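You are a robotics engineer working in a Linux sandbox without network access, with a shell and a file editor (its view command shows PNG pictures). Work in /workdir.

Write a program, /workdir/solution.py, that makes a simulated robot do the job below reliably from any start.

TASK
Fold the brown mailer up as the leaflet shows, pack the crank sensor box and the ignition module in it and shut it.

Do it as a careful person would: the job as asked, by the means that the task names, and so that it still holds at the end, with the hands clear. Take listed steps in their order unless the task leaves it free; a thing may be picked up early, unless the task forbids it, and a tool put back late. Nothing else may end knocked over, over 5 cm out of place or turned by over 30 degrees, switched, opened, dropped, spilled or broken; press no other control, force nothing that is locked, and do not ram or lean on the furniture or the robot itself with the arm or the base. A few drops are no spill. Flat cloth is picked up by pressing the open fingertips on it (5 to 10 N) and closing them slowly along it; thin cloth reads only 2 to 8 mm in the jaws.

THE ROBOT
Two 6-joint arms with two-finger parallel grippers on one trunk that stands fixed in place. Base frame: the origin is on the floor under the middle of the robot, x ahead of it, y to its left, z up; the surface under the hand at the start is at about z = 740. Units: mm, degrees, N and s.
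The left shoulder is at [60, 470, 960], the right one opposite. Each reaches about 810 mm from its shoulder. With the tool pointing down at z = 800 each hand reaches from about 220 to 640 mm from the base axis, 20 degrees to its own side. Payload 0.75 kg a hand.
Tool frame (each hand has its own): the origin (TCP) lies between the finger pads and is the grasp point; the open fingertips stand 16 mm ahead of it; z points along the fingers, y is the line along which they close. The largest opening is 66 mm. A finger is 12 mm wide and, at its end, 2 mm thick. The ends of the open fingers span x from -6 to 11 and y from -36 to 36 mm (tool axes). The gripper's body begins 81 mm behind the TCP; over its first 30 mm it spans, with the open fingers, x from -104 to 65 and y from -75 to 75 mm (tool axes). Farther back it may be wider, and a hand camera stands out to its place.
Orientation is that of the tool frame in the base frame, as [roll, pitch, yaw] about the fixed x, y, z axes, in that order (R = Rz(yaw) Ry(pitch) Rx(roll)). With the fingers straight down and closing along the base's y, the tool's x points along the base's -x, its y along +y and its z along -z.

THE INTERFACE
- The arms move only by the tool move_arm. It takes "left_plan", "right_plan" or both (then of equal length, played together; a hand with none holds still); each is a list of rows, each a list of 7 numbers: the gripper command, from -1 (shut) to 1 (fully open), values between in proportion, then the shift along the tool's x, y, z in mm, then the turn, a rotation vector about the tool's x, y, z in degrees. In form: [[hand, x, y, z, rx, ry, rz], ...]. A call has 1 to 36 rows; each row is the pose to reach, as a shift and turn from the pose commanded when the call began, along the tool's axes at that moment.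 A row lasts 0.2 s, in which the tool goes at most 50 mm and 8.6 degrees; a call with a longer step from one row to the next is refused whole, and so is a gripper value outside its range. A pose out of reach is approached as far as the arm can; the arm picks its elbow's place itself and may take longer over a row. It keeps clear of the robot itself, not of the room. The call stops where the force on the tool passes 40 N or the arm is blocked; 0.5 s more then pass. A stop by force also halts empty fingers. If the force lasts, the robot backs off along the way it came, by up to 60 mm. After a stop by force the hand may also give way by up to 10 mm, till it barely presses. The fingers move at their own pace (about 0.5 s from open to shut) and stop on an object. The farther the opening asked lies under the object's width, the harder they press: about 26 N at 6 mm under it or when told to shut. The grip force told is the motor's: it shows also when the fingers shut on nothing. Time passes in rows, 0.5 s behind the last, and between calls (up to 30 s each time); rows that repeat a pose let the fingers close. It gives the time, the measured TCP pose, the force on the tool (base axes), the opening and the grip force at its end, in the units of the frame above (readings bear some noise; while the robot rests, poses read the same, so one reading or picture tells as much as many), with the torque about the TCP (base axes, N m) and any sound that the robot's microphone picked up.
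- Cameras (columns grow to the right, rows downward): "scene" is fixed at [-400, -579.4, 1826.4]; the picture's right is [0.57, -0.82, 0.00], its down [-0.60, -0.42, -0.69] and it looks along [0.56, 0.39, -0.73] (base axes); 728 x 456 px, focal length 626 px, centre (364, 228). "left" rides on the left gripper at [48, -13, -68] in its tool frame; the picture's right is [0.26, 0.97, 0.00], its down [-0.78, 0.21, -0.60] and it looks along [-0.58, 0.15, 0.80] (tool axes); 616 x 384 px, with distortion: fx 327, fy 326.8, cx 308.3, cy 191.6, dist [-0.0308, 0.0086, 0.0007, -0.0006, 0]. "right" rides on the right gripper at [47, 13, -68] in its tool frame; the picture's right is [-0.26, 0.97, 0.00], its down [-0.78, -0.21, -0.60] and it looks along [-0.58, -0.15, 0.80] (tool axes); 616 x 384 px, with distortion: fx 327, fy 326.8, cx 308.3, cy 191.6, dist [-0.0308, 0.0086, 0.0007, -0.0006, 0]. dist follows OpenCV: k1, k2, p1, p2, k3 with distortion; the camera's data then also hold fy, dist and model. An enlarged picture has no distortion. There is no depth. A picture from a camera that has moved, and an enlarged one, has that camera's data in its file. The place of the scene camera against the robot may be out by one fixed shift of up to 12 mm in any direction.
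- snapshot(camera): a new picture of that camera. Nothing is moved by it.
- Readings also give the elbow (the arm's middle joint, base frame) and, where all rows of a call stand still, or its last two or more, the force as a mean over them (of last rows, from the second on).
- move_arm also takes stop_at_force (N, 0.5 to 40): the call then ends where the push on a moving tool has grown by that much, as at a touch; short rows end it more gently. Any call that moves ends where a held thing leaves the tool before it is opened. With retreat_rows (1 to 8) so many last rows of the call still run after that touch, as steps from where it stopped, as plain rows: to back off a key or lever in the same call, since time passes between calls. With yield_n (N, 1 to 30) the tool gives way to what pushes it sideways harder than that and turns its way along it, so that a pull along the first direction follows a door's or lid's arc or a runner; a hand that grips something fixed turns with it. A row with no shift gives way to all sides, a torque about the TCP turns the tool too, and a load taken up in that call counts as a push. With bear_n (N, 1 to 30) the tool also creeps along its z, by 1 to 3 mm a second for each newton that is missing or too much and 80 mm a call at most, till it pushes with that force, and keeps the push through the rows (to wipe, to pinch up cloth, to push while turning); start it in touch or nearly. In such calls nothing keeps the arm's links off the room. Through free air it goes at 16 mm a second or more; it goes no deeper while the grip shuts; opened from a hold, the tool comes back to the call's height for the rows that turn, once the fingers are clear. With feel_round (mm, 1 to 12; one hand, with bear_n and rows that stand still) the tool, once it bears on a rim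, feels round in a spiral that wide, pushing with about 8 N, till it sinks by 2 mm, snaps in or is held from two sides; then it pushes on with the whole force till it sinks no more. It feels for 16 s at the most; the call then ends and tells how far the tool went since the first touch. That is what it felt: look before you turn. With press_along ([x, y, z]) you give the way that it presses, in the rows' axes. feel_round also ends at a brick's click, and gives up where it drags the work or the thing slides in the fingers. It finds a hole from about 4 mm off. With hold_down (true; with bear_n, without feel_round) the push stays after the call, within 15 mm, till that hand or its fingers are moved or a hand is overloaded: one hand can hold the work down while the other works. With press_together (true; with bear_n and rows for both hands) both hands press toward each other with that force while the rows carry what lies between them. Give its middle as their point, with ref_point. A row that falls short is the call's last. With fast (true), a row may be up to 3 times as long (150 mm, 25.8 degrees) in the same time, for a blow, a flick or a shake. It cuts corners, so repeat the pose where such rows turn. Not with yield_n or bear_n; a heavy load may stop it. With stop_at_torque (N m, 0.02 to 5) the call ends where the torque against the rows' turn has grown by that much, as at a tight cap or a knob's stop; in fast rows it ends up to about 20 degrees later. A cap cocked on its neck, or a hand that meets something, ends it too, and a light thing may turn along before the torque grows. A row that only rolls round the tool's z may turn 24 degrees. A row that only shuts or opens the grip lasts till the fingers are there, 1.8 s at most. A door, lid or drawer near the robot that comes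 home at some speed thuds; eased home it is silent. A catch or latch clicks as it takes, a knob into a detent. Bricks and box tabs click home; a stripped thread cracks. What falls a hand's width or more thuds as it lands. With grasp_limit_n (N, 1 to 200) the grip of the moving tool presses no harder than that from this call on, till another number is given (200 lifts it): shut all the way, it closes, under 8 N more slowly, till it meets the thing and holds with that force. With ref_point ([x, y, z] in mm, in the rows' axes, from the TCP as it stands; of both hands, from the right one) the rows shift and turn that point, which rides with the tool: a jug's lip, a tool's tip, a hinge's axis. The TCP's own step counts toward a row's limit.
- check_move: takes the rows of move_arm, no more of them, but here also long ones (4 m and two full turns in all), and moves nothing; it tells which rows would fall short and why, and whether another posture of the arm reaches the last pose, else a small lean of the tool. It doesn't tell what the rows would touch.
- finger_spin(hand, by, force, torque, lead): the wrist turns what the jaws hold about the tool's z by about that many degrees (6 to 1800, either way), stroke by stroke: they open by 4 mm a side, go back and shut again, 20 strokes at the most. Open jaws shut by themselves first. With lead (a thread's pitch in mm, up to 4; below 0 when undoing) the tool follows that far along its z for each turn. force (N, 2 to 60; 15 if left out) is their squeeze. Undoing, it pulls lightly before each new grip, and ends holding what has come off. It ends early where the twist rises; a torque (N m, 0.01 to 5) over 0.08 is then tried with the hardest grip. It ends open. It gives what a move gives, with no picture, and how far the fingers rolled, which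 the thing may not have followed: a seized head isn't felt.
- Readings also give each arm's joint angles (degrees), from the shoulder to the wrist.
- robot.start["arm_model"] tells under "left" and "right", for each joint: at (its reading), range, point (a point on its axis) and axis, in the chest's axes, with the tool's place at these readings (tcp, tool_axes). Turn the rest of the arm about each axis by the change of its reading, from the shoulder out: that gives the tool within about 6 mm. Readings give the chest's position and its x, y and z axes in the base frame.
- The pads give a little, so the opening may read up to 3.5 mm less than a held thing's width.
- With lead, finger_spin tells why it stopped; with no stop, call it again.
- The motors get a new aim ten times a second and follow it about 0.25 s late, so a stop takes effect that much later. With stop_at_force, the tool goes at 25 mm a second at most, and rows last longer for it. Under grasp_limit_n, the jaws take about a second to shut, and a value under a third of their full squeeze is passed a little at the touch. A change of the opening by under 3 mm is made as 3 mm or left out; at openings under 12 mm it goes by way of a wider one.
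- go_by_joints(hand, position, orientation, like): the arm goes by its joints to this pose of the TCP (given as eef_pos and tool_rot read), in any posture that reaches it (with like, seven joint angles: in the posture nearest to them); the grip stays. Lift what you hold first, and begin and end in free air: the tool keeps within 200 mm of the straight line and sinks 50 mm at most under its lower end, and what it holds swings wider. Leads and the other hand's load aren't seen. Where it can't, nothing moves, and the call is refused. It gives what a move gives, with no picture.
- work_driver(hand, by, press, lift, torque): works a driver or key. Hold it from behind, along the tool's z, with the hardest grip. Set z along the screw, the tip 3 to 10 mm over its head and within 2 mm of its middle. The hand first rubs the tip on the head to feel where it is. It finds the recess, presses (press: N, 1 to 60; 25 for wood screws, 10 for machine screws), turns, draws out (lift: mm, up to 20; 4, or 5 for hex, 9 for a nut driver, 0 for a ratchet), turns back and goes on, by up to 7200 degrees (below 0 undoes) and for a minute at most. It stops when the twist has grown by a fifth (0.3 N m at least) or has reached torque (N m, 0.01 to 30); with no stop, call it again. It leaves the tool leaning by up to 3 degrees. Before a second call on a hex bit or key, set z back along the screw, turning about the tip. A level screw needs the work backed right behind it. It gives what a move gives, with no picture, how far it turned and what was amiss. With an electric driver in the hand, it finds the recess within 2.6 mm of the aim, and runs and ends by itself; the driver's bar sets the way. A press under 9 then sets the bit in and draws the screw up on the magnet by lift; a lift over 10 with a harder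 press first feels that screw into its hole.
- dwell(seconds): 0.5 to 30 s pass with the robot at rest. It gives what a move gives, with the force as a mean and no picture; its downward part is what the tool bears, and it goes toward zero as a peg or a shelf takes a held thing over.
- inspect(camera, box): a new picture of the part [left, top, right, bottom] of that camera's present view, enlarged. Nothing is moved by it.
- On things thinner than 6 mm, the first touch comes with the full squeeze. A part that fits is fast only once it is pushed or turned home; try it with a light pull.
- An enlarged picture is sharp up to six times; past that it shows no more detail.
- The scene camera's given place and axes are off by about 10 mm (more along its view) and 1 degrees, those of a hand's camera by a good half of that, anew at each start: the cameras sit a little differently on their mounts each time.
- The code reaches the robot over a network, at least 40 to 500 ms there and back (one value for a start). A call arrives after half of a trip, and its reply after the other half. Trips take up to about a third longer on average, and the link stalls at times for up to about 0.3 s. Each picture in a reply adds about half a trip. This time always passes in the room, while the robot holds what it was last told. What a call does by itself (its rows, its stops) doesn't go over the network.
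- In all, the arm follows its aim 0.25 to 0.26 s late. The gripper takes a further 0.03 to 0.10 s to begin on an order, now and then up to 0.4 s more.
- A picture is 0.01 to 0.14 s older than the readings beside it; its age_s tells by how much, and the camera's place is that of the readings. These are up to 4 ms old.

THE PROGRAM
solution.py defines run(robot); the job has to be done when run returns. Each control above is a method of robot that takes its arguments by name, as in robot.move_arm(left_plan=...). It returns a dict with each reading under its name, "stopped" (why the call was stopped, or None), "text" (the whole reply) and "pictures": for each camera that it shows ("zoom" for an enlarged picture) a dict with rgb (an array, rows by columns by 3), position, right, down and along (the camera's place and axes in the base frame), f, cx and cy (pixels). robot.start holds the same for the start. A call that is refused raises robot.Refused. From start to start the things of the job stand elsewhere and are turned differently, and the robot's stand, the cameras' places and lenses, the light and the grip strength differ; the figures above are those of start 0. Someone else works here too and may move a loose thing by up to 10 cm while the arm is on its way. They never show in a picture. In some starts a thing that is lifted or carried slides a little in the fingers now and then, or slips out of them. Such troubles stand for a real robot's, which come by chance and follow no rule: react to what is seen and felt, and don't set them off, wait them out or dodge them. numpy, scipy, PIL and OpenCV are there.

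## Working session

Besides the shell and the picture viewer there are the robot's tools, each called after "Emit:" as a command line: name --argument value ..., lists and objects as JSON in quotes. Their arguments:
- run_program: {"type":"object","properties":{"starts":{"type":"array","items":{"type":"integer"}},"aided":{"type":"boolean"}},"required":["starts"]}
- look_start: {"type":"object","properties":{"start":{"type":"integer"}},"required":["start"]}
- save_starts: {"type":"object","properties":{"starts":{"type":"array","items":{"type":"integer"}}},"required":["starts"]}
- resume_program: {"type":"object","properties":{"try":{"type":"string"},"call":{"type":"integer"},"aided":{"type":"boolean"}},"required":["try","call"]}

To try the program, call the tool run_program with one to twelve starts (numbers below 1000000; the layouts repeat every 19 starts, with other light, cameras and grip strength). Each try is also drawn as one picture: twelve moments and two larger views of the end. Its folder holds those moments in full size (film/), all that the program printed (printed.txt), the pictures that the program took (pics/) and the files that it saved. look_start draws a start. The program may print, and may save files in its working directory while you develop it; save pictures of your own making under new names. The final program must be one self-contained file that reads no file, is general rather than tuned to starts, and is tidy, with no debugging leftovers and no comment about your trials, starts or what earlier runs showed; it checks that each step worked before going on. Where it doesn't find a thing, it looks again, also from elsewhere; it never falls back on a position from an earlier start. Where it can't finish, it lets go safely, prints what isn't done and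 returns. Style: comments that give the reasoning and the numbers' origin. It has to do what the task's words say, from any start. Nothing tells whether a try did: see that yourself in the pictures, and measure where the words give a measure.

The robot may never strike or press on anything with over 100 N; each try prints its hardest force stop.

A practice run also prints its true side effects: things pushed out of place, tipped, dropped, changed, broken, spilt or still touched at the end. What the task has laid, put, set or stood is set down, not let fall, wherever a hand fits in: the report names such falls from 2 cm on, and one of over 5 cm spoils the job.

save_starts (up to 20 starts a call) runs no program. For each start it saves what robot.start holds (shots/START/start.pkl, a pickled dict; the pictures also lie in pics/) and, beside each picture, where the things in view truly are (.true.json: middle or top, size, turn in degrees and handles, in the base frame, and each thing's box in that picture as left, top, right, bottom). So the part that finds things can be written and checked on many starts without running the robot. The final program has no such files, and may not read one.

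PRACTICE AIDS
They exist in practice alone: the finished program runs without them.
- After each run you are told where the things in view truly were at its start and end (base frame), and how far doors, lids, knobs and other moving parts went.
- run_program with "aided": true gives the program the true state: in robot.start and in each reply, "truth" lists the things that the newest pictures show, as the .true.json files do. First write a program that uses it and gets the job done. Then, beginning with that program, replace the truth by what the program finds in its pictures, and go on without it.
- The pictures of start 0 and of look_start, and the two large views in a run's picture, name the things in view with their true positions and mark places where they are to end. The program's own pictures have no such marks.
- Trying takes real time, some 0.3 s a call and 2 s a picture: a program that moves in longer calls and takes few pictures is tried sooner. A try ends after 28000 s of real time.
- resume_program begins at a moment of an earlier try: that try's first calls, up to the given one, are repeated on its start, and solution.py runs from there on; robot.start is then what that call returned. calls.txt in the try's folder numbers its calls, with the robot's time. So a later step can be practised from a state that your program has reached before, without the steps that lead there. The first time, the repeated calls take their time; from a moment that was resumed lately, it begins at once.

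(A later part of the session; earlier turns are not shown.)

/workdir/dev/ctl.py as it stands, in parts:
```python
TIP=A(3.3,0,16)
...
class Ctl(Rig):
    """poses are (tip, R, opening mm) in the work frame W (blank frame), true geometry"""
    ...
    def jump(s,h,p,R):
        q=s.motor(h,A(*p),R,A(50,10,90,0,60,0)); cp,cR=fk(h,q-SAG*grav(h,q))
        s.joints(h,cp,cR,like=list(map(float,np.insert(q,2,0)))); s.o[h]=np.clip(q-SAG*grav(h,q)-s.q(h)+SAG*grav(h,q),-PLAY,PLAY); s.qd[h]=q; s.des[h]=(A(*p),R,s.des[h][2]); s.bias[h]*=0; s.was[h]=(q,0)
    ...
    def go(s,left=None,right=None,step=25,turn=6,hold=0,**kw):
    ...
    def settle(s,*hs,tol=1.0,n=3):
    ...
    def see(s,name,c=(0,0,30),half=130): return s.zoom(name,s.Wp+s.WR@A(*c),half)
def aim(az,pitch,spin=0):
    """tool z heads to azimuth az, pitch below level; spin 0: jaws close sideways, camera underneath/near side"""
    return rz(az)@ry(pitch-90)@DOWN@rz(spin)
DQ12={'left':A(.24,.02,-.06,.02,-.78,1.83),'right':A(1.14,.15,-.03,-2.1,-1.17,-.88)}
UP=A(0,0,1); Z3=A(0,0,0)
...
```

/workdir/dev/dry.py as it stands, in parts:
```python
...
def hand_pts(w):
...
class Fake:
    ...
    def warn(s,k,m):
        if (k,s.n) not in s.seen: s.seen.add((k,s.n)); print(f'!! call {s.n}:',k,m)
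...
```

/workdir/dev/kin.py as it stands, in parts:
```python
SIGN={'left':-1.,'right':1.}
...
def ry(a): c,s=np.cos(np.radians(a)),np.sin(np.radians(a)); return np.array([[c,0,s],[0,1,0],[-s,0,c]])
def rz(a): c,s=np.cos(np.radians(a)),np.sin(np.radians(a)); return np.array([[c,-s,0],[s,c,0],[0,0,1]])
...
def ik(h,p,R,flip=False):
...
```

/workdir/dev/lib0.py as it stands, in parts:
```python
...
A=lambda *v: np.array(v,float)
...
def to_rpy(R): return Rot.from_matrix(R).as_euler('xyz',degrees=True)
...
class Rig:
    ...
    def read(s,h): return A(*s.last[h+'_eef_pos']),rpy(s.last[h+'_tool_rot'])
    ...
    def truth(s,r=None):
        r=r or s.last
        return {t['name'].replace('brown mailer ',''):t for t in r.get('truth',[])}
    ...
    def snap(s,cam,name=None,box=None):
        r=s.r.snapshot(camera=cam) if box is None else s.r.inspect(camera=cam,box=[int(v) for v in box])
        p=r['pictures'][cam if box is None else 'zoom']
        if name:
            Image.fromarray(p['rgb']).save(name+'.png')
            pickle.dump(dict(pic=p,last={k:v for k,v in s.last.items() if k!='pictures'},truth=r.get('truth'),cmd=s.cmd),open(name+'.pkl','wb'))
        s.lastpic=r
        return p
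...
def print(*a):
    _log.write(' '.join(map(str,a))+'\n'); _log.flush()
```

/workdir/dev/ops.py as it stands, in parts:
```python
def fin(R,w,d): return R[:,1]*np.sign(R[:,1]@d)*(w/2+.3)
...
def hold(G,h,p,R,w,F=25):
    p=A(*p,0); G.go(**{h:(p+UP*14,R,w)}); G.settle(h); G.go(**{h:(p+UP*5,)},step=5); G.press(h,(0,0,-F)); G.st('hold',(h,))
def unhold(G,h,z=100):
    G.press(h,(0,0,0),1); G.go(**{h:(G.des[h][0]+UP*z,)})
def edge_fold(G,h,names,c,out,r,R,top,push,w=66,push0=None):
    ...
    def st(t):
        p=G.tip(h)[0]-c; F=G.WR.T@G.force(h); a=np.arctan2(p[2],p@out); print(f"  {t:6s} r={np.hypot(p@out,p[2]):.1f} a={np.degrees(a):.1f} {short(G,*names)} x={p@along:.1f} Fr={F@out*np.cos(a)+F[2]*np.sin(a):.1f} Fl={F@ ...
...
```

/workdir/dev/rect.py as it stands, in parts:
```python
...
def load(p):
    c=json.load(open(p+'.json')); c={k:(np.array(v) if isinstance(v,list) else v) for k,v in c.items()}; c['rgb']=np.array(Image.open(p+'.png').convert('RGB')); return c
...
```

```bash
cd /workdir; cat mk.sh; cat dev/lib0.py dev/kin.py dev/ctl.py dev/ops.py
```

```text
#!/bin/bash
cd /workdir; cat dev/lib0.py dev/kin.py dev/ctl.py dev/ops.py dev/$1.py > solution.py; python3 dev/dry.py solution.py ${2:-12} $3 2>&1 | grep -v "body at table" | tail -25
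import numpy as np, pickle, cv2
from PIL import Image
from scipy.spatial.transform import Rotation as Rot
np.set_printoptions(precision=1,suppress=True,linewidth=200)
A=lambda *v: np.array(v,float)
unit=lambda v: np.asarray(v,float)/np.linalg.norm(v)
def rotv(v): return Rot.from_rotvec(v,degrees=True).as_matrix()
def logr(R): return Rot.from_matrix(R).as_rotvec(degrees=True)
def rpy(r): return Rot.from_euler('xyz',r,degrees=True).as_matrix()
def to_rpy(R): return Rot.from_matrix(R).as_euler('xyz',degrees=True)
def frame(z,y=None,x=None):
    z=unit(z)
    if y is not None:
        y=np.asarray(y,float); y=unit(y-z*(y@z)); x=np.cross(y,z)
    else:
        x=np.asarray(x,float); x=unit(x-z*(x@z)); y=np.cross(z,x)
    return np.column_stack([x,y,z])
DOWN=np.diag([-1.,1,-1])
class Rig:
    def __init__(s,robot):
        s.r=robot; s.last=robot.start; s.log=[]
        s.cmd={}; s.g={}
        for h in('left','right'):
            s.cmd[h]=s.read(h); s.g[h]=s.last[h+'_gripper_width']/33-1
    def read(s,h): return A(*s.last[h+'_eef_pos']),rpy(s.last[h+'_tool_rot'])
    def force(s,h): return A(*s.last[h+'_ft_force'])
    def note(s,r):
        if 'left_eef_pos' in r: s.last=r
        return r
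    def joints(s,h,p,R,like=None):
        kw={} if like is None else dict(like=like)
        s.note(s.r.go_by_joints(hand=h,position=list(map(float,p)),orientation=list(map(float,to_rpy(R))),**kw)); s.cmd[h]=(A(*p),R)
    def move(s,left=None,right=None,step=40,turn=8,hold=0,**kw):
        """each: list of (p,R,g) waypoints (None keeps), same count"""
        P={h:w for h,w in(('left',left),('right',right)) if w is not None}
        P={h:([w] if isinstance(w,tuple) else w) for h,w in P.items()}
        n=max(len(w) for w in P.values())
        cur={h:(*s.cmd[h],s.g[h]) for h in P}; rows={h:[] for h in P}
        for i in range(n):
            nx={}
            for h,w in P.items():
                t=w[min(i,len(w)-1)]; t=tuple(t)+(None,)*(3-len(t))
                nx[h]=tuple(c if v is None else (np.asarray(v,float) if j<2 else v) for j,(v,c) in enumerate(zip(t,cur[h])))
            k=max(max(1,int(np.ceil(np.linalg.norm(nx[h][0]-cur[h][0])/step)),int(np.ceil(np.linalg.norm(logr(cur[h][1].T@nx[h][1]))/turn))) for h in P)
            for h in P:
                a,b=cur[h],nx[h]; w=logr(a[1].T@b[1])
                for j in range(1,k+1):
                    f=j/k; rows[h].append((a[0]+f*(b[0]-a[0]),a[1]@rotv(w*f),a[2]+f*(b[2]-a[2])))
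            cur=nx
        for h in P: rows[h]+=[rows[h][-1]]*hold
        N=len(next(iter(rows.values())))
        for i in range(0,N,20 if N>36 else 36):
            args={}
            for h in P:
                p0,R0=s.cmd[h]; ch=rows[h][i:i+(20 if N>36 else 36)]
                args[h+'_plan']=[[float(np.clip(g,-1,1)),*map(float,R0.T@(p-p0)),*map(float,logr(R0.T@R))] for p,R,g in ch]
            r=s.note(s.r.move_arm(**args,**kw))
            for h in P:
                p,R,g=rows[h][i:i+(20 if N>36 else 36)][-1]; s.cmd[h]=(p,R); s.g[h]=g
            s.log.append(({h:s.cmd[h] for h in P},{k:v for k,v in r.items() if k not in('text','pictures')})); pickle.dump(s.log,open('moves.pkl','wb'))
            extra={k:v for k,v in r.items() if not any(t in k for t in('eef_pos','tool_rot','ft_','mean force','gripper_','joint angles','elbow','chest','time','text','truth','pictures','stopped','allow a turn'))}
            if extra: print('   extra',extra)
            if r['stopped']:
                print('   STOP',r['stopped'])
                for h in P: s.cmd[h]=s.read(h)
                break
        return r
    def st(s,tag,hs=('left','right')):
        o=f"{tag:10s} t={s.last['time']:.0f}"
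        for h in hs:
            p,R=s.read(h); o+=f" | {h[0].upper()} p={p} e={p-s.cmd[h][0]} r={logr(R@s.cmd[h][1].T)} F={s.force(h)} w={s.last[h+'_gripper_width']}"
        print(o)
    def truth(s,r=None):
        r=r or s.last
        return {t['name'].replace('brown mailer ',''):t for t in r.get('truth',[])}
    def angles(s,tag='',r=None):
        T=s.truth(r); o=''
        for n,t in sorted(T.items()):
            if 'now' in t and abs(t['now'])>0.5: o+=' '+''.join(w[0] for w in n.split()).upper()+f"={t['now']:.0f}"
        b=T.get('brown mailer')
        print(f'   [{tag}]',(b['centre'],b['yaw'],b['tilt']) if b else None,o)
    def snap(s,cam,name=None,box=None):
        r=s.r.snapshot(camera=cam) if box is None else s.r.inspect(camera=cam,box=[int(v) for v in box])
        p=r['pictures'][cam if box is None else 'zoom']
        if name:
            Image.fromarray(p['rgb']).save(name+'.png')
            pickle.dump(dict(pic=p,last={k:v for k,v in s.last.items() if k!='pictures'},truth=r.get('truth'),cmd=s.cmd),open(name+'.pkl','wb'))
        s.lastpic=r
        return p
    def zoom(s,name,c,half):
        p=s.scene if hasattr(s,'scene') else s.r.start['pictures'].get('scene') or s.snap('scene')
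        s.scene=p
        d=A(*c)-p['position']; z=d@p['along']; u=p['cx']+p['f']*(d@p['right'])/z; v=p['cy']+p['f']*(d@p['down'])/z; h=half*p['f']/z
        return s.snap('scene',name,[max(0,u-h*1.6),max(0,v-h),min(728,u+h*1.6),min(456,v+h)])
_log=open('log.txt','w')
def print(*a):
    _log.write(' '.join(map(str,a))+'\n'); _log.flush()
SIGN={'left':-1.,'right':1.}
QLO=A(-175,-104,2,-175,-105,-175); QHI=A(175,70,178,175,126,175)
def rx(a): c,s=np.cos(np.radians(a)),np.sin(np.radians(a)); return np.array([[1,0,0],[0,c,-s],[0,s,c]])
def ry(a): c,s=np.cos(np.radians(a)),np.sin(np.radians(a)); return np.array([[c,0,s],[0,1,0],[-s,0,c]])
def rz(a): c,s=np.cos(np.radians(a)),np.sin(np.radians(a)); return np.array([[c,-s,0],[s,c,0],[0,0,1]])
FLANGE=np.array([[0,0,1.],[0,1,0],[-1,0,0]])
def fk(h,q,full=False):
    s=SIGN[h]; p0=A(60,-470*s,960); R0=rz(s*q[0]); R1=R0@ry(q[1]); p1=p0+R1@A(60,0,300)
    R2=R1@ry(q[2]-90); p2=p1+R2@A(300,0,0); R3=R2@rx(s*q[3]); R4=R3@ry(q[4]); R5=R4@rx(s*q[5]); p=p2+R5@A(199.7,0,0)
    if full: return p,R5@FLANGE,[p0,p0,p1,p2,p2,p2],[s*A(0,0,1),R0[:,1],R0[:,1],s*R2[:,0],R3[:,1],s*R4[:,0]]
    return p,R5@FLANGE
def ik(h,p,R,flip=False):
    s=SIGN[h]; w=p-199.7*R[:,2]-A(60,-470*s,960); yaw=np.degrees(np.arctan2(w[1],w[0])); r=np.hypot(w[0],w[1]); d=np.hypot(r,w[2]); L=np.hypot(60,300)
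    if d>L+300-0.5: return None
    a=np.degrees(np.arccos((L*L+d*d-300**2)/(2*L*d))); b=np.degrees(np.arccos((L*L+300**2-d*d)/(600*L))); o=np.degrees(np.arctan2(60,300))
    q1=np.degrees(np.arctan2(r,w[2]))-a-o; q2=180-b+o
    M=(rz(yaw)@ry(q1+q2-90)).T@R@FLANGE.T
    q4=np.degrees(np.arccos(np.clip(M[0,0],-1,1))); q3=np.degrees(np.arctan2(M[1,0],-M[2,0])); q5=np.degrees(np.arctan2(M[0,1],M[0,2]))
    if flip: q4=-q4; q3=(q3+360)%360-180; q5=(q5+360)%360-180
    return A(s*yaw,q1,q2,s*q3,q4,s*q5)
def qof(r,h): return np.delete(np.array(r[h+'_joint angles'],float),2)
def jac(h,q):
    p,R,P,Z=fk(h,q,True); return np.array([np.r_[np.cross(z,p-o)*np.pi/180,z] for o,z in zip(P,Z)]).T
TIP=A(3.3,0,16)
SAG=A(0,.16,.16,1.0,.5,0); SOFT=A(.5,.2,.22,1.25,.6,2.0); PLAY=A(.26,.6,.4,.1,.1,.35)
def grav(h,q):
    p,R,P,Z=fk(h,q,True)
    ms=[(0.8,(P[1]+P[2])/2+A(0,0,30),2),(0.7,(P[2]+P[3])/2,3),(0.85,P[3]+R@A(-10,0,85),6)]
    return np.array([sum(np.cross(c-P[j],A(0,0,-9.81*m))@Z[j] for m,c,k in ms if j<k)/1000 for j in range(6)])
def ik_near(h,p,R,q0):
    best=None
    for flip in(False,True):
        q=ik(h,p,R,flip)
        if q is None: return None
        if best is None or np.abs(q-q0).sum()<np.abs(best-q0).sum(): best=q
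    return best
class Ctl(Rig):
    """poses are (tip, R, opening mm) in the work frame W (blank frame), true geometry"""
    def __init__(s,robot,dq,Wp,WR):
        Rig.__init__(s,robot); s.dq=dq; s.Wp=A(*Wp); s.WR=WR
        s.o={h:np.zeros(6) for h in SIGN}; s.bias={h:np.zeros(6) for h in SIGN}; s.des={}; s.qd={}; s.was={}; s.F={h:np.zeros(3) for h in SIGN}
        for h in SIGN: s.resync(h)
    def resync(s,h):
        s.qd[h]=s.q(h); s.des[h]=(*s.tip(h),s.last[h+'_gripper_width']); s.o[h]*=0; s.bias[h]*=0; s.F[h]=np.zeros(3); s.was[h]=(s.qd[h],0)
        s.cmd[h]=fk(h,s.qd[h]-SAG*grav(h,s.qd[h]))
    def q(s,h): return ik_near(h,*s.read(h),qof(s.last,h))
    def tip(s,h):
        p,R=fk(h,s.q(h)+s.dq[h]); return s.WR.T@(p+R@TIP-s.Wp),s.WR.T@R
    def motor(s,h,p,R,q0):
        q=ik_near(h,s.Wp+s.WR@(p-R@TIP),s.WR@R,q0)
        if q is None or np.any(q<QLO) or np.any(q>QHI): raise ValueError(f'out of reach {h} {p} {q}')
        return q-s.dq[h]
    def jump(s,h,p,R):
        q=s.motor(h,A(*p),R,A(50,10,90,0,60,0)); cp,cR=fk(h,q-SAG*grav(h,q))
        s.joints(h,cp,cR,like=list(map(float,np.insert(q,2,0)))); s.o[h]=np.clip(q-SAG*grav(h,q)-s.q(h)+SAG*grav(h,q),-PLAY,PLAY); s.qd[h]=q; s.des[h]=(A(*p),R,s.des[h][2]); s.bias[h]*=0; s.was[h]=(q,0)
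    def aimq(s,h):
        q=s.qd[h]; o=s.o[h]; d=0
        if s.F[h].any():
            p,R,P,Z=fk(h,q,True); t=p+R@TIP; d=SOFT*np.array([np.cross(t-c,s.WR@s.F[h])@z for c,z in zip(P,Z)])/1000
        q0,d0=s.was.get(h,(q,d)); s.was[h]=(q,d)
        s.o[h]=o=np.clip(o+4*(q-q0)+4*(d-d0)*np.exp(-np.abs(q-q0)/0.1),-PLAY,PLAY)
        return q-SAG*grav(h,q)+o+d+s.bias[h]
    def press(s,h,F,n=2):
        F0=s.F[h]; rows=[]
        for i in range(1,n+1): s.F[h]=F0+(A(*F)-F0)*i/n; rows.append((*fk(h,s.aimq(h)),s.g[h]))
        return s.move(**{h:rows},step=49,turn=8.5)
    def go(s,left=None,right=None,step=25,turn=6,hold=0,**kw):
        P={h:([w] if isinstance(w,tuple) else w) for h,w in(('left',left),('right',right)) if w is not None}
        rows={h:[] for h in P}
        for i in range(max(map(len,P.values()))):
            nx={}; FF={}
            for h,w in P.items():
                t=tuple(w[min(i,len(w)-1)]); t+=(None,)*(4-len(t)); FF[h]=(s.F[h],s.F[h] if t[3] is None else A(*t[3])); nx[h]=tuple(c if v is None else (np.asarray(v,float) if j<2 else v) for j,(v,c) in enumerate(zip(t,s.des[h])))
            k=max(max(1,int(np.ceil(np.linalg.norm(nx[h][0]-s.des[h][0])/step)),int(np.ceil(np.linalg.norm(logr(s.des[h][1].T@nx[h][1]))/turn))) for h in P)
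            for h in P:
                a,b=s.des[h],nx[h]; w=logr(a[1].T@b[1])
                for j in range(1,k+1):
                    f=j/k; s.F[h]=FF[h][0]*(1-f)+FF[h][1]*f; q=s.motor(h,a[0]+f*(b[0]-a[0]),a[1]@rotv(w*f),s.qd[h])
                    s.qd[h]=q
                    rows[h].append((*fk(h,s.aimq(h)),(a[2]+f*(b[2]-a[2]))/33-1))
                s.des[h]=b
        r=s.move(**rows,step=49,turn=8.5,hold=hold,**kw)
        if r['stopped']:
            for h in P: s.resync(h)
        return r
    def err(s,h): return s.tip(h)[0]-s.des[h][0]
    def settle(s,*hs,tol=1.0,n=3):
        for i in range(n):
            rows={}
            for h in hs:
                if np.linalg.norm(s.err(h))<tol: continue
                q=s.qd[h]; e=q-s.q(h); big=np.abs(e)>A(.05,.05,.07,.15,.15,.5)
                s.bias[h]+=np.where(big,0.8*e,0)*(np.sign(e)*s.o[h]>0.9*PLAY)
                s.o[h]=np.where(big,np.sign(e)*PLAY,s.o[h])
                rows[h]=(*fk(h,q-SAG*grav(h,q)+s.o[h]+s.bias[h]),s.g[h])
            if not rows: return
            s.move(**rows,step=49,turn=8.5,hold=1)
    def st(s,tag,hs=('left','right')):
        o=f"{tag:9s} t={s.last['time']:.0f}"
        for h in hs: o+=f" | {h[0].upper()} {s.tip(h)[0]} e={s.err(h)} F={np.round(s.WR.T@s.force(h))} w={s.last[h+'_gripper_width']:.0f}"
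        print(o,s.ang())
    def now(s,n,default=45): return s.truth().get(n,{'now':default})['now']
    def ang(s):
        T=s.truth(); o=''
        for n,t in sorted(T.items()):
            if 'now' in t and abs(t['now'])>0.5: o+=' '+''.join(w[0] for w in n.split()).upper()+f"={t['now']:.0f}"
        b=T.get('brown mailer')
        if b: o=f"B{np.round(s.WR.T@(A(*b['centre'])-s.Wp)).astype(int)}/{b['yaw']+90-to_rpy(s.WR)[2]:.0f}/{b['tilt']}"+o
        return o
    def see(s,name,c=(0,0,30),half=130): return s.zoom(name,s.Wp+s.WR@A(*c),half)
def aim(az,pitch,spin=0):
    """tool z heads to azimuth az, pitch below level; spin 0: jaws close sideways, camera underneath/near side"""
    return rz(az)@ry(pitch-90)@DOWN@rz(spin)
DQ12={'left':A(.24,.02,-.06,.02,-.78,1.83),'right':A(1.14,.15,-.03,-2.1,-1.17,-.88)}

UP=A(0,0,1); Z3=A(0,0,0)
def arc(c,out,r,a,off=0):
    """point r from hinge c on a panel raised by a; off: toward its outer (under) face"""
    a=np.radians(a); d=out*np.cos(a)+UP*np.sin(a); n=out*np.sin(a)-UP*np.cos(a); return A(*c)+r*d+off*n,d
def fin(R,w,d): return R[:,1]*np.sign(R[:,1]@d)*(w/2+.3)
def short(G,*ns): return ' '.join(f"{''.join(w[0] for w in n.split()).upper()}={G.now(n,np.nan):.0f}" for n in ns)
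def hold(G,h,p,R,w,F=25):
    p=A(*p,0); G.go(**{h:(p+UP*14,R,w)}); G.settle(h); G.go(**{h:(p+UP*5,)},step=5); G.press(h,(0,0,-F)); G.st('hold',(h,))
def unhold(G,h,z=100):
    G.press(h,(0,0,0),1); G.go(**{h:(G.des[h][0]+UP*z,)})
def edge_fold(G,h,names,c,out,r,R,top,push,w=66,push0=None):
    low=fin(R,w,out); c=A(*c)-low; along=np.cross(UP,out); push0=push0 or push
    def st(t):
        p=G.tip(h)[0]-c; F=G.WR.T@G.force(h); a=np.arctan2(p[2],p@out); print(f"  {t:6s} r={np.hypot(p@out,p[2]):.1f} a={np.degrees(a):.1f} {short(G,*names)} x={p@along:.1f} Fr={F@out*np.cos(a)+F[2]*np.sin(a):.1f} Fl={F@along:.1f}",G.ang().split('/')[0]); return np.hypot(p@out,p[2])
    G.go(**{h:(c+out*(r+9)+UP*25,R,w,Z3)}); G.go(**{h:(c+out*(r+9)+UP*8,)}); G.settle(h)
    G.go(**{h:[(c+out*(r+7)+UP*-1,),(None,None,None,-3*UP)]},step=3)
    G.go(**{h:[(c+out*(r-1)+UP*-1,),(None,None,None,-out*push0-4*UP)]},step=2); st('edge')
    for seg in(np.r_[np.arange(0,22,1),np.arange(22,41,1.5)],np.arange(42,top+1,3)):
        W=[]
        for a in seg:
            p,d=arc(c,out,r-1.5,a,1); W.append((p,None,None,-d*np.interp(a,[2,7,25,60],[push0,push,push,push*.6])))
        G.go(**{h:W})
        if st(f'a{a}')<r-10: break
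    G.go(**{h:(p+d*15,None,None,Z3)},step=5); st('free'); return G.now(names[-1])>8
def facept(c,out,r,a,R,w,L=13):
    """tip pose so that the outer finger's inner face holds a panel at angle a"""
    face=np.degrees(np.arcsin(-R[2,2]))-5
    e=arc(c,out,r,a,3)[0]-L*arc(c,out,r,max(a,face))[1]; e[2]=max(e[2],1)
    return (e-fin(R,w,out),R,w)
```

```bash
cd /workdir; cat dev/e9.py dev/e10.py dev/dry.py dev/mv.py
```

```text
def edge_fold(G,h,name,c,out,r,R,top,push,w=66):
    low=R[:,1]*np.sign(R[:,1]@out)*(w/2+.5); c=A(*c)-low; along=np.cross(UP,out)
    def st(t):
        p=G.tip(h)[0]-c; F=G.WR.T@G.force(h); a=np.arctan2(p[2],p@out); print(f"  {t:6s} r={np.hypot(p@out,p[2]):.1f} a={np.degrees(a):.1f} ang={G.now(name)} x={p@along:.1f} Fr={F@out*np.cos(a)+F[2]*np.sin(a):.1f} Fl={F@along:.1f}",G.ang().split()[0])
    G.go(**{h:(c+out*(r+9)+UP*25,R,w,Z3)}); G.go(**{h:(c+out*(r+9)+UP*8,)}); G.settle(h)
    G.go(**{h:[(c+out*(r+7)+UP*-1,),(None,None,None,-3*UP)]},step=3)
    G.go(**{h:[(c+out*(r-1)+UP*-1,),(None,None,None,-out*push-4*UP)]},step=2); st('edge')
    for seg in(np.arange(0,12.1,1),np.arange(14,31,2),np.arange(33,top+1,3)):
        W=[]
        for a in seg:
            p,d=arc(c,out,r-1.5,a,1); W.append((p,None,None,-d*np.interp(a,[20,60],[push,7])))
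        G.go(**{h:W}); st(f'a{a}')
        if G.now(name)<a-25: break
    G.go(**{h:(p,None,None,-d*3)},step=5); st('slack')
    G.go(**{h:(p+d*15,None,None,Z3)},step=5); st('free')
def face_fold(G,h,name,c,out,r,R,tops,rr):
    low=R[:,1]*np.sign(R[:,1]@out)*33.5; c=A(*c)-low
    a0=G.now(name); G.go(**{h:[(arc(c,out,r+15,a0)[0],R),(arc(c,out,r+10,max(6,a0-18))[0],),(arc(c,out,rr,max(8,a0-18))[0],)]})
    for top in tops:
        a0=G.now(name)
        G.go(**{h:[(arc(c,out,rr,a,2)[0],) for a in np.linspace(a0,top,10)]},hold=2); got=G.now(name)
        G.go(**{h:[(arc(c,out,rr,a,2)[0],) for a in np.linspace(top,max(top-65,12),8)]}); print(name,'to',top,'got',got,'rest',G.now(name),G.ang())
def run(robot):
    G=Ctl(robot,DQ12,(349,-57.7,740),rz(3.05)); h='right'; H=(h,); name='right back ear'
    G.jump('left',(30,500,250),aim(0,90,0)); G.jump('right',(30,-300,250),aim(0,90,0)); G.snap('scene')
    G.jump('left',(30,60,150),aim(-90,80,0)); G.jump('right',(80,-150,150),aim(90,72,90))
    G.go(left=((55,75,12),aim(-90,60,0),66)); G.settle('left'); G.go(left=((55,75,5),),step=5); G.press('left',(0,0,-25)); G.st('hold')
    edge_fold(G,h,name,(80,-89.8,1.5),A(0,-1,0),49.2,aim(90,82,90),51,12)
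    face_fold(G,h,name,(80,-89.8,1.5),A(0,-1,0),49.2,aim(90,55,90),(70,90,110,130,150,170),40)
    G.note(robot.dwell(seconds=20)); G.st('wait',H)
    G.go(right=((60,-130,120),))
    G.press('left',(0,0,0)); G.go(left=((55,75,30),)); G.go(left=((40,40,12),aim(-90,50,0),66)); G.settle('left'); G.go(left=((40,40,5),),step=5); G.press('left',(0,0,-28)); G.st('hold')
    R=aim(0,88,90); G.jump('right',(-95,-25,100),R)
    edge_fold(G,h,'front wall',(-54,-25,1.5),A(-1,0,0),63,R,66,12)
    if G.now('front wall')>10: face_fold(G,h,'front wall',(-54,-35,1.5),A(-1,0,0),63,aim(0,80,90),(70,90,110,130),50)
def run(robot):
    G=Ctl(robot,DQ12,(349,-57.7,740),rz(3.05)); h='right'; H=(h,); n='front wall'
    G.jump('left',(30,500,250),aim(0,90,0)); G.jump('right',(30,-300,250),aim(0,90,0)); G.snap('scene')
    G.jump('left',(30,60,150),aim(-90,80,0)); R=aim(0,84,90); G.jump('right',(-95,-25,120),R)
    hold(G,'left',(55,30),aim(-90,50,0),66,32)
    c=A(-54,-25,3); out=A(-1,0,0)
    for push in(13,19,25):
        print(push)
        if edge_fold(G,h,[n],c-UP*1.5+A(1,0,0),out,63,R,60,push,push0=10): break
    a0=G.now(n)
    if a0<8: return
    R=aim(0,78,90); P=lambda a: facept(c,out,63,a,R,45)
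    p=P(a0); G.go(right=[(p[0]+out*15+UP*15,R,45),(p[0]+out*12,)])
    for top,wait in((90,0),(90,15),(90,0),(130,0),(175,0),(175,15)):
        G.go(right=[P(a) for a in np.linspace(G.now(n),top,12)],hold=2)
        if wait: G.note(robot.dwell(seconds=wait))
        got=G.now(n); F=G.force(h); G.go(right=[P(a) for a in np.linspace(top,top*.5-15,8)]); print(top,wait,'got',got,'rest',G.now(n),F,G.ang())
    G.go(right=(G.des[h][0]+out*5+UP*70,)); G.st('up',H)
    n='right front ear'; R=aim(0,90,90); w=50
    c=A(-55.5,-89.8,38); E=lambda a,d,r=33: (c+r*A(np.sin(np.radians(a)),-np.cos(np.radians(a)),0)-fin(R,w,d),R,w)
    X=A(1,0,0); p=E(35,-X); G.go(right=[(p[0]+UP*50,R,w),p])
    G.go(right=[(E(a,-X)[0]+X*12,) for a in(0,-20,-40,-60,-80)]); G.st('neg',H); G.go(right=[(E(a,-X)[0]+X*12,) for a in(-60,-40,-20,0,10)]); G.st('neg rest',H)
    G.go(right=(G.des[h][0]+UP*50,)); G.see('neg')
import sys,pickle,numpy as np,os,json
src=open(sys.argv[1]).read(); g={}; exec(compile(src,sys.argv[1],'exec'),g); globals().update({k:v for k,v in g.items() if not k.startswith('__') and k!='print'})
start=int(sys.argv[2]) if len(sys.argv)>2 else 12
def hand_pts(w):
    P=[]
    for sg in(-1,1):
        for z,x0,x1,yi,yo in[(16,-1.6,8.3,0.3,1.6),(-10,-10,15,2.5,12),(-34,-19,21,4.6,23),(-52,-27,30,6,26),(-81,-17,23,5,24)]:
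            P+=[(x,sg*(w/2+y),z) for x in(x0,x1) for y in(yi,yo)]
    P+=[(x,y,z) for x in(-18,22) for y in np.linspace(-75,75,7) for z in(-81,-106)]
    P+=[(x,y,z) for x in(-25,25) for y in(-22,22) for z in(-130,-165,-200,-225)]
    P+=[(x,y,z) for x,z in[(-95,-104),(-106,-131),(-63,-147),(-55,-118)] for y in(-22,0,22)]
    P+=[(x,y,z) for x,z in[(58,-62),(68,-80),(45,-72)] for y in(-24,0,24)]
    return np.array(P,float)
class Fake:
    class Refused(Exception): pass
    def __init__(s):
        s.start=pickle.load(open(f'/workdir/shots/{start}/start.pkl','rb')); s.t=0; s.n=0; s.seen=set()
        s.q={h:qof(s.start,h) for h in SIGN}; s.c={h:s.q[h]-SAG*grav(h,s.q[h]) for h in SIGN}; s.w={h:66. for h in SIGN}
        s.start['truth']=s.truth=json.load(open(f'/workdir/shots/{start}/pics/000_scene.true.json'))['things']
    def rep(s):
        r=dict(stopped=None,text='',time=s.t,pictures={},truth=s.truth)
        for h in SIGN:
            p,R=fk(h,s.q[h]); r.update({h+'_eef_pos':list(p),h+'_tool_rot':list(to_rpy(R)),h+'_joint angles':list(np.insert(s.q[h],2,0)),h+'_ft_force':[0,0,0],h+'_gripper_width':s.w[h],h+'_gripper_force':0})
        return r
    def warn(s,k,m):
        if (k,s.n) not in s.seen: s.seen.add((k,s.n)); print(f'!! call {s.n}:',k,m)
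    def set(s,h,p,R,like=None):
        c=ik_near(h,p,R,s.c[h] if like is None else like)
        if c is None: s.warn(h+' reach',p); return
        if like is None and np.abs(c-s.c[h]).max()>25: s.warn(h+' joint jump',(s.c[h],c))
        s.c[h]=c; t=c+SAG*grav(h,c); s.q[h]=np.clip(s.q[h],t-PLAY,t+PLAY)
    def check(s):
        W={}
        for h in SIGN:
            p,R=fk(h,s.q[h]+DQ12[h]); P=W[h]=hand_pts(s.w[h])@R.T+p
            if P[16:20,2].min()<742 or P[36:,2].min()<744: s.warn(h+' body at table',P[36:,2].min())
            if ((P[:,0]<188)&(P[:,2]<840)).any(): s.warn(h+' stand',P[(P[:,0]<188)&(P[:,2]<840)][0])
        d=np.linalg.norm(W['left'][:,None]-W['right'][None],axis=2)
        if d.min()<22: s.warn('hands near',(d.min().round(),np.unravel_index(d.argmin(),d.shape)))
    def move_arm(s,left_plan=None,right_plan=None,**kw):
        s.n+=1; P={h:w for h,w in(('left',left_plan),('right',right_plan)) if w}; c0={h:fk(h,s.c[h]) for h in P}
        N=len(next(iter(P.values()))); assert N<=36
        for i in range(N):
            for h in P:
                r=np.array(P[h][i]); s.set(h,c0[h][0]+c0[h][1]@r[1:4],c0[h][1]@rotv(r[4:])); s.w[h]=(r[0]+1)*33
            s.check()
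        s.t+=0.2*N+0.8; return s.rep()
    def go_by_joints(s,hand,position,orientation,like=None):
        s.n+=1; s.set(hand,A(*position),rpy(orientation),np.delete(np.array(like),2) if like else s.c[hand]); s.t+=2; s.check(); return s.rep()
    def dwell(s,seconds): s.n+=1; s.t+=seconds; return s.rep()
    def snapshot(s,camera): s.n+=1; return dict(pictures={camera:s.start['pictures'][camera]},truth=s.truth)
    def inspect(s,camera,box): s.n+=1; return dict(pictures={'zoom':s.start['pictures'][camera]},truth=s.truth)
os.makedirs('/tmp/dry',exist_ok=True); os.chdir('/tmp/dry')
g['_log']=open('log.txt','w')
f=Fake(); g['run'](f); print('dry ok',f.n,'calls',round(f.t),'s')
import sys,os,pickle,glob,numpy as np
d=sorted(glob.glob('/workdir/runs/*'))[-1] if len(sys.argv)<4 else glob.glob('/workdir/runs/'+sys.argv[3]+'*')[0]
os.chdir('/tmp'); exec(open('/workdir/dev/lib0.py').read().split('_log=')[0]); exec(open('/workdir/dev/kin.py').read()); exec(open('/workdir/dev/ctl.py').read())
L=pickle.load(open(d+'/moves.pkl','rb'))
for i,(cmd,r) in enumerate(L):
    if int(sys.argv[1])<=r['time']<=int(sys.argv[2]):
        for h,(p,R) in cmd.items():
            q=ik_near(h,A(*r[h+'_eef_pos']),rpy(r[h+'_tool_rot']),qof(r,h)); qc=ik_near(h,p,R,q)
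            print(i,round(r['time'],1),h[0],'cmd-act',p-r[h+'_eef_pos'],'dq',qc-q,'F',r[h+'_ft_force'],'T',r[h+'_ft_torque'],r[h+'_gripper_width'],r['stopped'] or '')
```

View /workdir/start0/pics/000_scene.png

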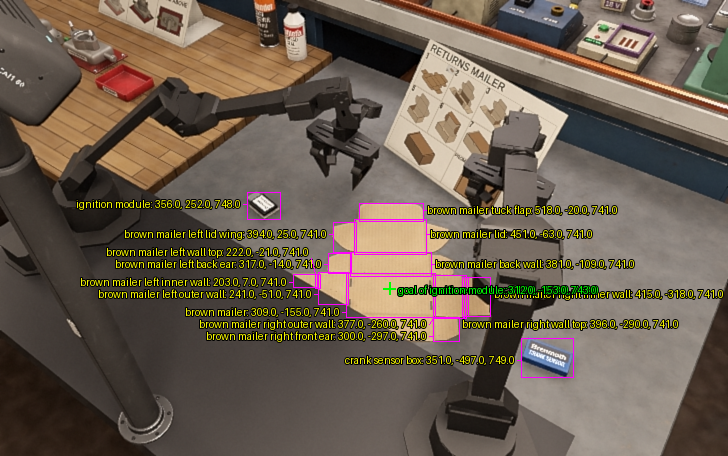

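```bash
cd /workdir; python3 -c "
import json
t=json.load(open('shots/12/pics/000_scene.true.json'))
for x in t['things']: print(x)
print([k for k in t if k!='things'])
"; ls runs/018_start12 runs/018_start12/film; cat runs/018_start12/printed.txt | head -30
```

```text
{'name': 'brown mailer', 'centre': [349.0, -58.0, 741.0], 'size': [186.0, 108.0, 3.0], 'yaw': -87.0, 'tilt': 0, 'foot_top_z': [740.0, 743.0], 'box': [381, 203, 469, 276]}
{'name': 'crank sensor box', 'centre': [336.0, -364.0, 749.0], 'size': [90.0, 48.0, 18.0], 'yaw': 153.0, 'tilt': 0, 'foot_top_z': [740.0, 758.0], 'box': [455, 144, 502, 172]}
{'name': 'brown mailer inside', 'top': [353.0, -57.0, 743.0], 'size': [142.0, 81.0], 'yaw': -87.0}
{'name': 'ignition module', 'centre': [399.0, 300.0, 748.0], 'size': [80.0, 48.0, 17.0], 'yaw': -128.0, 'tilt': 0, 'foot_top_z': [740.0, 757.0], 'box': [269, 352, 337, 403]}
{'name': 'brown mailer left wall top', 'centre': [340.0, 102.0, 742.0], 'moves': 'turns', 'axis': [1.0, 0.05, 0.0], 'pivot': [340.0, 98.0, 742.0], 'now': -0.0, 'shut_open': [90.0, 0.0], 'box': [368, 285, 433, 303]}
{'name': 'brown mailer left outer wall', 'centre': [342.0, 67.0, 742.0], 'moves': 'turns', 'axis': [1.0, 0.05, 0.0], 'pivot': [344.0, 35.0, 741.0], 'now': -0.0, 'shut_open': [90.0, 0.0], 'box': [367, 260, 445, 302]}
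{'name': 'brown mailer left inner wall', 'centre': [338.0, 136.0, 742.0], 'handles': [[337.0, 159.0, 742.0]], 'moves': 'turns', 'axis': [1.0, 0.05, 0.0], 'pivot': [340.0, 105.0, 742.0], 'now': -0.0, 'shut_open': [90.0, 0.0], 'box': [356, 287, 432, 332]}
{'name': 'brown mailer left front ear', 'centre': [259.0, 51.0, 742.0], 'handles': [[262.0, 70.0, 742.0]], 'moves': 'turns', 'axis': [1.0, 0.05, 0.0], 'pivot': [258.0, 27.0, 742.0], 'now': -0.0, 'shut_open': [90.0, 0.0], 'box': [441, 274, 483, 302]}
{'name': 'brown mailer left back ear', 'centre': [427.0, 60.0, 741.0], 'handles': [[422.0, 78.0, 741.0]], 'moves': 'turns', 'axis': [1.0, 0.05, 0.0], 'pivot': [430.0, 37.0, 741.0], 'now': 0.0, 'shut_open': [90.0, 0.0], 'box': [343, 251, 380, 278]}
{'name': 'brown mailer front wall', 'centre': [264.0, -62.0, 741.0], 'moves': 'turns', 'axis': [-0.05, 1.0, 0.0], 'pivot': [295.0, -61.0, 741.0], 'now': 0.0, 'shut_open': [90.0, 0.0], 'box': [446, 215, 503, 284]}
{'name': 'brown mailer back wall', 'centre': [434.0, -53.0, 741.0], 'moves': 'turns', 'axis': [0.05, -1.0, 0.0], 'pivot': [403.0, -55.0, 741.0], 'now': -0.0, 'shut_open': [90.0, 0.0], 'box': [346, 197, 412, 260]}
{'name': 'brown mailer left lid wing', 'centre': [513.0, 57.0, 741.0], 'handles': [[522.0, 80.0, 741.0]], 'moves': 'turns', 'axis': [1.0, 0.05, 0.0], 'pivot': [512.0, 33.0, 741.0], 'now': 0.0, 'shut_open': [90.0, 0.0], 'box': [292, 237, 346, 262]}
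{'name': 'brown mailer right inner wall', 'centre': [359.0, -252.0, 741.0], 'handles': [[361.0, -275.0, 741.0]], 'moves': 'turns', 'axis': [-1.0, -0.05, 0.0], 'pivot': [358.0, -221.0, 741.0], 'now': -0.0, 'shut_open': [90.0, 0.0], 'box': [424, 171, 479, 195]}
{'name': 'brown mailer right wall top', 'centre': [358.0, -217.0, 741.0], 'moves': 'turns', 'axis': [-1.0, -0.05, 0.0], 'pivot': [357.0, -214.0, 741.0], 'now': -0.0, 'shut_open': [90.0, 0.0], 'box': [423, 185, 475, 196]}
{'name': 'brown mailer right outer wall', 'centre': [356.0, -183.0, 741.0], 'moves': 'turns', 'axis': [-1.0, -0.05, 0.0], 'pivot': [354.0, -151.0, 741.0], 'now': -0.0, 'shut_open': [90.0, 0.0], 'box': [413, 186, 476, 214]}
{'name': 'brown mailer right front ear', 'centre': [271.0, -176.0, 741.0], 'handles': [[276.0, -194.0, 741.0]], 'moves': 'turns', 'axis': [-1.0, -0.05, 0.0], 'pivot': [268.0, -152.0, 741.0], 'now': -0.0, 'shut_open': [90.0, 0.0], 'box': [470, 202, 503, 221]}
['time_s']
runs/018_start12:
calls.txt
film
film.png
log.txt
moves.pkl
pics
printed.txt
solution.py

runs/018_start12/film:
00_0s.png
01_3s.png
02_9s.png
03_9s.png
04_15s.png
05_26s.png
06_32s.png
07_39s.png
08_45s.png
09_45s.png
10_57s.png
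11_58s.png
```

```bash
cd /workdir; sed -i "s/'stopped','allow a turn'/'stopped','allow a turn','stops so far'/" dev/lib0.py
cat >> dev/ops.py <<'E'
X=A(1,0,0); Y=A(0,1,0)
def about(c,M,p): return A(*c)+M@(A(*p)-A(*c))
def start12(robot):
    G=Ctl(robot,DQ12,(349,-57.7,740),rz(3.05))
    G.jump('left',(30,500,250),aim(0,90,0)); G.jump('right',(30,-300,250),aim(0,90,0)); G.snap('scene'); return G
def retrack(G):
    """true base pose from the hinge pivots"""
    T=G.truth(); P={'front wall':(-54,0),'back wall':(54,0),'left outer wall':(0,93.3),'right outer wall':(0,-93.3)}
    ks=[k for k in P if k in T]; a=np.array([P[k] for k in ks]+[(0,0)]); b=np.array([T[k]['pivot'][:2] for k in ks]+[T['brown mailer']['centre'][:2]])
    za=(a-a.mean(0))@[1,1j]; zb=(b-b.mean(0))@[1,1j]; yaw=np.degrees(np.angle((zb*za.conj()).sum())); WR=rz(yaw); Wp=A(*(b.mean(0)-WR[:2,:2]@a.mean(0)),740)
    print('  retrack',G.WR.T@(Wp-G.Wp),round(yaw-to_rpy(G.WR)[2],1))
    for h in SIGN:
        p,R,w=G.des[h]; G.des[h]=(WR.T@(G.Wp+G.WR@p-Wp),WR.T@G.WR@R,w); G.F[h]=WR.T@G.WR@G.F[h]
    G.Wp,G.WR=Wp,WR
E
cat > dev/e11.py <<'E'
def walls(G):
    h='right'; R=aim(90,82,90)
    G.jump('left',(150,60,120),aim(-55,50,0)); G.jump('right',(181,-150,120),R)
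    hold(G,'left',(175,30),aim(-55,50,0),66,25)
    edge_fold(G,h,['right lid wing'],(181,-82,1.5),-Y,53.5,R,51,12)
    def fork(tip,pitch,w,c=Z3,a=0):
        R=ry(-a)@aim(90,pitch,90); return (about(c,ry(-a),tip)-fin(R,w,ry(-a)@-UP),R,w)
    G.go(right=[fork((181,-160,25),60,66),fork((181,-150,8),32,66)]); G.settle(h)
    G.go(right=[fork((181,-135,2),32,66),fork((181,-108,2),32,66)],step=8); G.st('fork',(h,))
    unhold(G,'left',60); Rh=aim(-90,90,90)
    G.jump('left',(-90,20,70),Rh); hold(G,'left',(-88,0),Rh,66,25)
    c=(-54,0,1.5); F=lambda a: fork((181,-105,5),np.interp(a,[0,10],[32,15]),np.interp(a,[0,10],[66,25]),c,a)
    for seg in((2,5,10,20,30),(40,50,62)): G.go(right=[F(a) for a in seg],step=15); G.st('rise')
    G.see('rise',(0,0,80),220)
    G.go(right=[F(a) for a in(50,40,30,24)],step=15); G.st('back')
    unhold(G,'left',60); G.st('unheld',(h,))
    G.go(right=[F(a) for a in(20,10,5,1)],step=15); G.st('down',(h,)); retrack(G)
    Rh=aim(-70,50,0); G.jump('left',(-10,60,70),Rh); hold(G,'left',(-10,50),Rh,66,25)
    c=(54,0,1.5); F=lambda a: fork((181,-105,5),np.interp(a,[0,15],[32,15]),np.interp(a,[0,15],[66,25]),c,a)
    for seg in((2,5,10,20,30,40),(50,60,70,80,90,100)): G.go(right=[F(a) for a in seg],step=15); G.st('bw')
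    G.see('bw',(0,0,80),220)
    G.go(right=[F(a) for a in(90,80,70,60,48)],step=15); G.st('bw back')
    unhold(G,'left',40); Rh=aim(-90,50,0); G.go(left=((0,150,40),Rh)); hold(G,'left',(0,150),Rh,66,28)
    G.go(right=[F(a) for a in(60,70,80,90,100,110)],step=15); G.st('bw2')
    def F2(a):
        R=ry(-a)@aim(90,np.interp(a,[110,170],[15,-35]),90); w=np.interp(a,[110,170],[25,25]); return (about(c,ry(-a),(181,-105,5))-fin(R,w,ry(-a)@-UP),R,w)
    G.go(right=[F2(a) for a in(120,130)],step=15); G.st('bw2')
    G.see('bw2',(0,0,80),220)
    G.go(right=[F(a) for a in(110,100,90,80,70,60)],step=15); G.st('bw2 back')
def run(robot):
    G=start12(robot); walls(G)
E
./mk.sh e11
```

```text
!! call 22: left stand [157.9 -35.5 833.9]
!! call 23: left stand [157.9 -35.5 833.9]
!! call 24: left stand [157.9 -35.5 833.9]
!! call 26: left stand [157.9 -35.5 833.9]
Traceback (most recent call last):
  File "/workdir/dev/dry.py", line 55, in <module>
    f=Fake(); g['run'](f); print('dry ok',f.n,'calls',round(f.t),'s')
              ~~~~~~~~^^^
  File "solution.py", line 286, in run
    G=start12(robot); walls(G)
                      ~~~~~^^^
  File "solution.py", line 275, in walls
    for seg in((2,5,10,20,30,40),(50,60,70,80,90,100)): G.go(right=[F(a) for a in seg],step=15); G.st('bw')
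                                                        ~~~~^^^^^^^^^^^^^^^^^^^^^^^^^^^^^^^^^^^
  File "solution.py", line 175, in go
    f=j/k; s.F[h]=FF[h][0]*(1-f)+FF[h][1]*f; q=s.motor(h,a[0]+f*(b[0]-a[0]),a[1]@rotv(w*f),s.qd[h])
                                               ~~~~~~~^^^^^^^^^^^^^^^^^^^^^^^^^^^^^^^^^^^^^^^^^^^^^
  File "solution.py", line 148, in motor
    if q is None or np.any(q<QLO) or np.any(q>QHI): raise ValueError(f'out of reach {h} {p} {q}')
                                                    ^^^^^^^^^^^^^^^^^^^^^^^^^^^^^^^^^^^^^^^^^^^^^
ValueError: out of reach right [  16.3 -101.7  123.8] [ 20.6  39.5 131.4 122.3  87.7 178.1]
```

```bash
cd /workdir; python3 - <<'E'
s=open('dev/dry.py').read()
s=s.replace("P=W[h]=hand_pts(s.w[h])@R.T+p\n","P=W[h]=hand_pts(s.w[h])@R.T+p; P[:,2]+=max(0,740-P[[0,1,2,3,20,21,22,23],2].min())\n")
s=s.replace("if P[16:20,2].min()<742 or P[36:,2].min()<744: s.warn(h+' body at table',P[36:,2].min())","if P[40:,2].min()<744: s.warn(h+' body low',P[40:,2].min())")
open('dev/dry.py','w').write(s)
s=open('dev/e11.py').read()
s=s.replace("R=aim(90,82,90)","R=aim(90,82,SP)").replace("aim(90,pitch,90)","aim(90,pitch,SP)").replace("[15,-35]),90)","[15,-35]),SP)")
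open('dev/e11.py','w').write("SP=-90\n"+s)
E
./mk.sh e11
```

```text
Traceback (most recent call last):
  File "/workdir/dev/dry.py", line 55, in <module>
    f=Fake(); g['run'](f); print('dry ok',f.n,'calls',round(f.t),'s')
              ~~~~~~~~^^^
  File "solution.py", line 287, in run
    G=start12(robot); walls(G)
                      ~~~~~^^^
  File "solution.py", line 264, in walls
    G.go(right=[fork((181,-160,25),60,66),fork((181,-150,8),32,66)]); G.settle(h)
    ~~~~^^^^^^^^^^^^^^^^^^^^^^^^^^^^^^^^^^^^^^^^^^^^^^^^^^^^^^^^^^^^
  File "solution.py", line 175, in go
    f=j/k; s.F[h]=FF[h][0]*(1-f)+FF[h][1]*f; q=s.motor(h,a[0]+f*(b[0]-a[0]),a[1]@rotv(w*f),s.qd[h])
                                               ~~~~~~~^^^^^^^^^^^^^^^^^^^^^^^^^^^^^^^^^^^^^^^^^^^^^
  File "solution.py", line 148, in motor
    if q is None or np.any(q<QLO) or np.any(q>QHI): raise ValueError(f'out of reach {h} {p} {q}')
                                                    ^^^^^^^^^^^^^^^^^^^^^^^^^^^^^^^^^^^^^^^^^^^^^
ValueError: out of reach right [ 181.  -131.2   41.6] [ 20.9  45.9  75.6  35.9  54.3 177.5]
```

```bash
cd /workdir; cat > dev/env.py <<'E'
import os; _d=os.getcwd(); os.chdir('/tmp')
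for _f in('lib0','kin','ctl','ops'): exec(open(f'/workdir/dev/{_f}.py').read().split('_log=')[0])
os.chdir(_d)
def Q(h,p,R,Wp=(349,-57.7,740),yaw=3.): 
    WR=rz(yaw); q=ik(h,A(*Wp)+WR@(A(*p)-R@TIP),WR@R); return q
E
python3 - <<'E'
exec(open('/workdir/dev/env.py').read())
print(Q('right',(181,-110,0),aim(90,82,90)),Q('right',(181,-110,30),aim(90,32,90)))
for a in(0,20,40,60,80,100,130,170):
    p=about((54,0,0),ry(-a),(181,-105,15))
    print(a,Q('right',p,ry(-a)@aim(90,15,90)),Q('right',p,aim(90,20,0)),Q('right',p,aim(60,25,0)))
E
```

```text
[30.4 56.4 57.6  8.  62.5 23.9] [ 14.8  55.   76.4  71.2  61.2 -33.1]
0 [ 12.6  65.3  71.9  86.5  72.6 -45.4] [  13.4   61.7   74.7   83.    68.6 -133.3] [  20.4   49.2  101.5  121.4   46.  -152.6]
20 [ 13.2  54.9  85.8  92.8  69.4 -70. ] [  13.7   53.7   82.    82.9   68.5 -132.5] [  20.9   41.1  107.   119.9   44.4 -149.7]
40 [ 14.3  45.9  99.7 101.   68.8 -96.5] [  14.3   45.2   91.5   83.8   68.  -133.6] [  22.2   32.9  114.3  120.4   43.4 -149. ]
60 [  15.7   39.5  112.7  109.8   71.6 -124.5] [  15.3   37.3  102.2   85.6   67.1 -136.4] [  24.2   25.2  122.8  123.5   42.9 -150.8]
80 [  17.7   37.   123.7  117.3   78.1 -153.2] [  16.6   30.8  113.    88.6   66.  -141.1] [  27.2   19.1  131.8  129.5   43.3 -155.5]
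100 [ 20.   39.7 131.4 121.8  87.9 177.9] [  18.4   27.1  123.    92.9   65.1 -148.1] [  31.2   16.2  140.2  138.3   45.9 -162.9]
130 [ 23.2  53.1 133.6 120.7 103.  135.2] [  21.4   29.4  133.9  101.8   65.6 -162.6] [  38.4   21.3  149.4  153.1   56.6 -175.4]
170 [ 23.4  73.9 118.9 109.4 109.4  87.9] [ 23.8  46.3 134.7 111.2  70.4 179. ] [ 44.5  44.  148.6 162.9  76.9 175.9]
```

```bash
cd /workdir; cat > dev/e11.py <<'E'
def walls(G):
    h='right'; R=aim(90,82,90)
    G.jump('left',(150,60,120),aim(-55,50,0)); G.jump('right',(181,-150,120),R)
    hold(G,'left',(175,30),aim(-55,50,0),66,25)
    edge_fold(G,h,['right lid wing'],(181,-82,1.5),-Y,53.5,R,51,12)
    def fork(tip,pitch,w=66,c=Z3,a=0):
        R=aim(90,pitch,90-0.85*a); return (about(c,ry(-a),tip)-fin(R,w,ry(-a)@-UP),R,w)
    G.go(right=[fork((181,-160,25),60),fork((181,-150,8),32)]); G.settle(h)
    G.go(right=[fork((181,-135,2),32),fork((181,-108,2),32)],step=8); G.st('fork',(h,))
    unhold(G,'left',60); Rh=aim(-90,90,90)
    G.jump('left',(-90,20,70),Rh); hold(G,'left',(-88,0),Rh,66,25)
    c=(-54,0,1.5); F=lambda a: fork((181,-105,4),np.interp(a,[0,10,60],[32,15,15]),66,c,a)
    for seg in((2,5,10,20,30),(40,50,62)): G.go(right=[F(a) for a in seg],step=15); G.st('rise')
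    G.see('rise',(0,0,80),220)
    G.go(right=[F(a) for a in(50,40,30,24)],step=15); G.st('back')
    unhold(G,'left',60); G.st('unheld',(h,))
    G.go(right=[F(a) for a in(20,10,5,0)],step=15); G.st('down',(h,)); retrack(G)
    Rh=aim(-70,50,0); G.jump('left',(-10,60,70),Rh); hold(G,'left',(-10,50),Rh,66,25)
    c=(54,0,1.5); F=lambda a: fork((181,-105,4),np.interp(a,[0,15],[32,15]),66,c,a)
    for seg in((2,5,10,20,30,40),(50,60,70,80,90,100)): G.go(right=[F(a) for a in seg],step=15); G.st('bw')
    G.see('bw',(0,0,80),220)
    G.go(right=[F(a) for a in(90,80,70,60,50,40)],step=15); G.st('bw back')
    G.go(right=(G.des[h][0]-Y*60,))
    unhold(G,'left',40); Rh=aim(-90,50,0); G.go(left=((0,150,40),Rh)); hold(G,'left',(0,150),Rh,66,28)
    P=lambda a,y=-92: (about(c,ry(-a),(181,y,-2)),aim(90,np.interp(a,[40,130,170],[10,20,35]),np.interp(a,[40,170],[40,30])),0)
    G.go(right=[P(38,-160),P(38)])
    for seg in((45,50,60,70,80,90,100),(110,120,130,140),(150,160,170)): G.go(right=[P(a) for a in seg],step=15); G.st('bw2')
    G.see('bw2',(0,0,80),220)
    G.go(right=[P(a) for a in range(160,65,-10)],step=15); G.st('bw2 back')
    G.go(right=P(70,-160)); retrack(G)
def run(robot):
    G=start12(robot); walls(G)
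E
./mk.sh e11
```

```text
dry ok 51 calls 95 s
```

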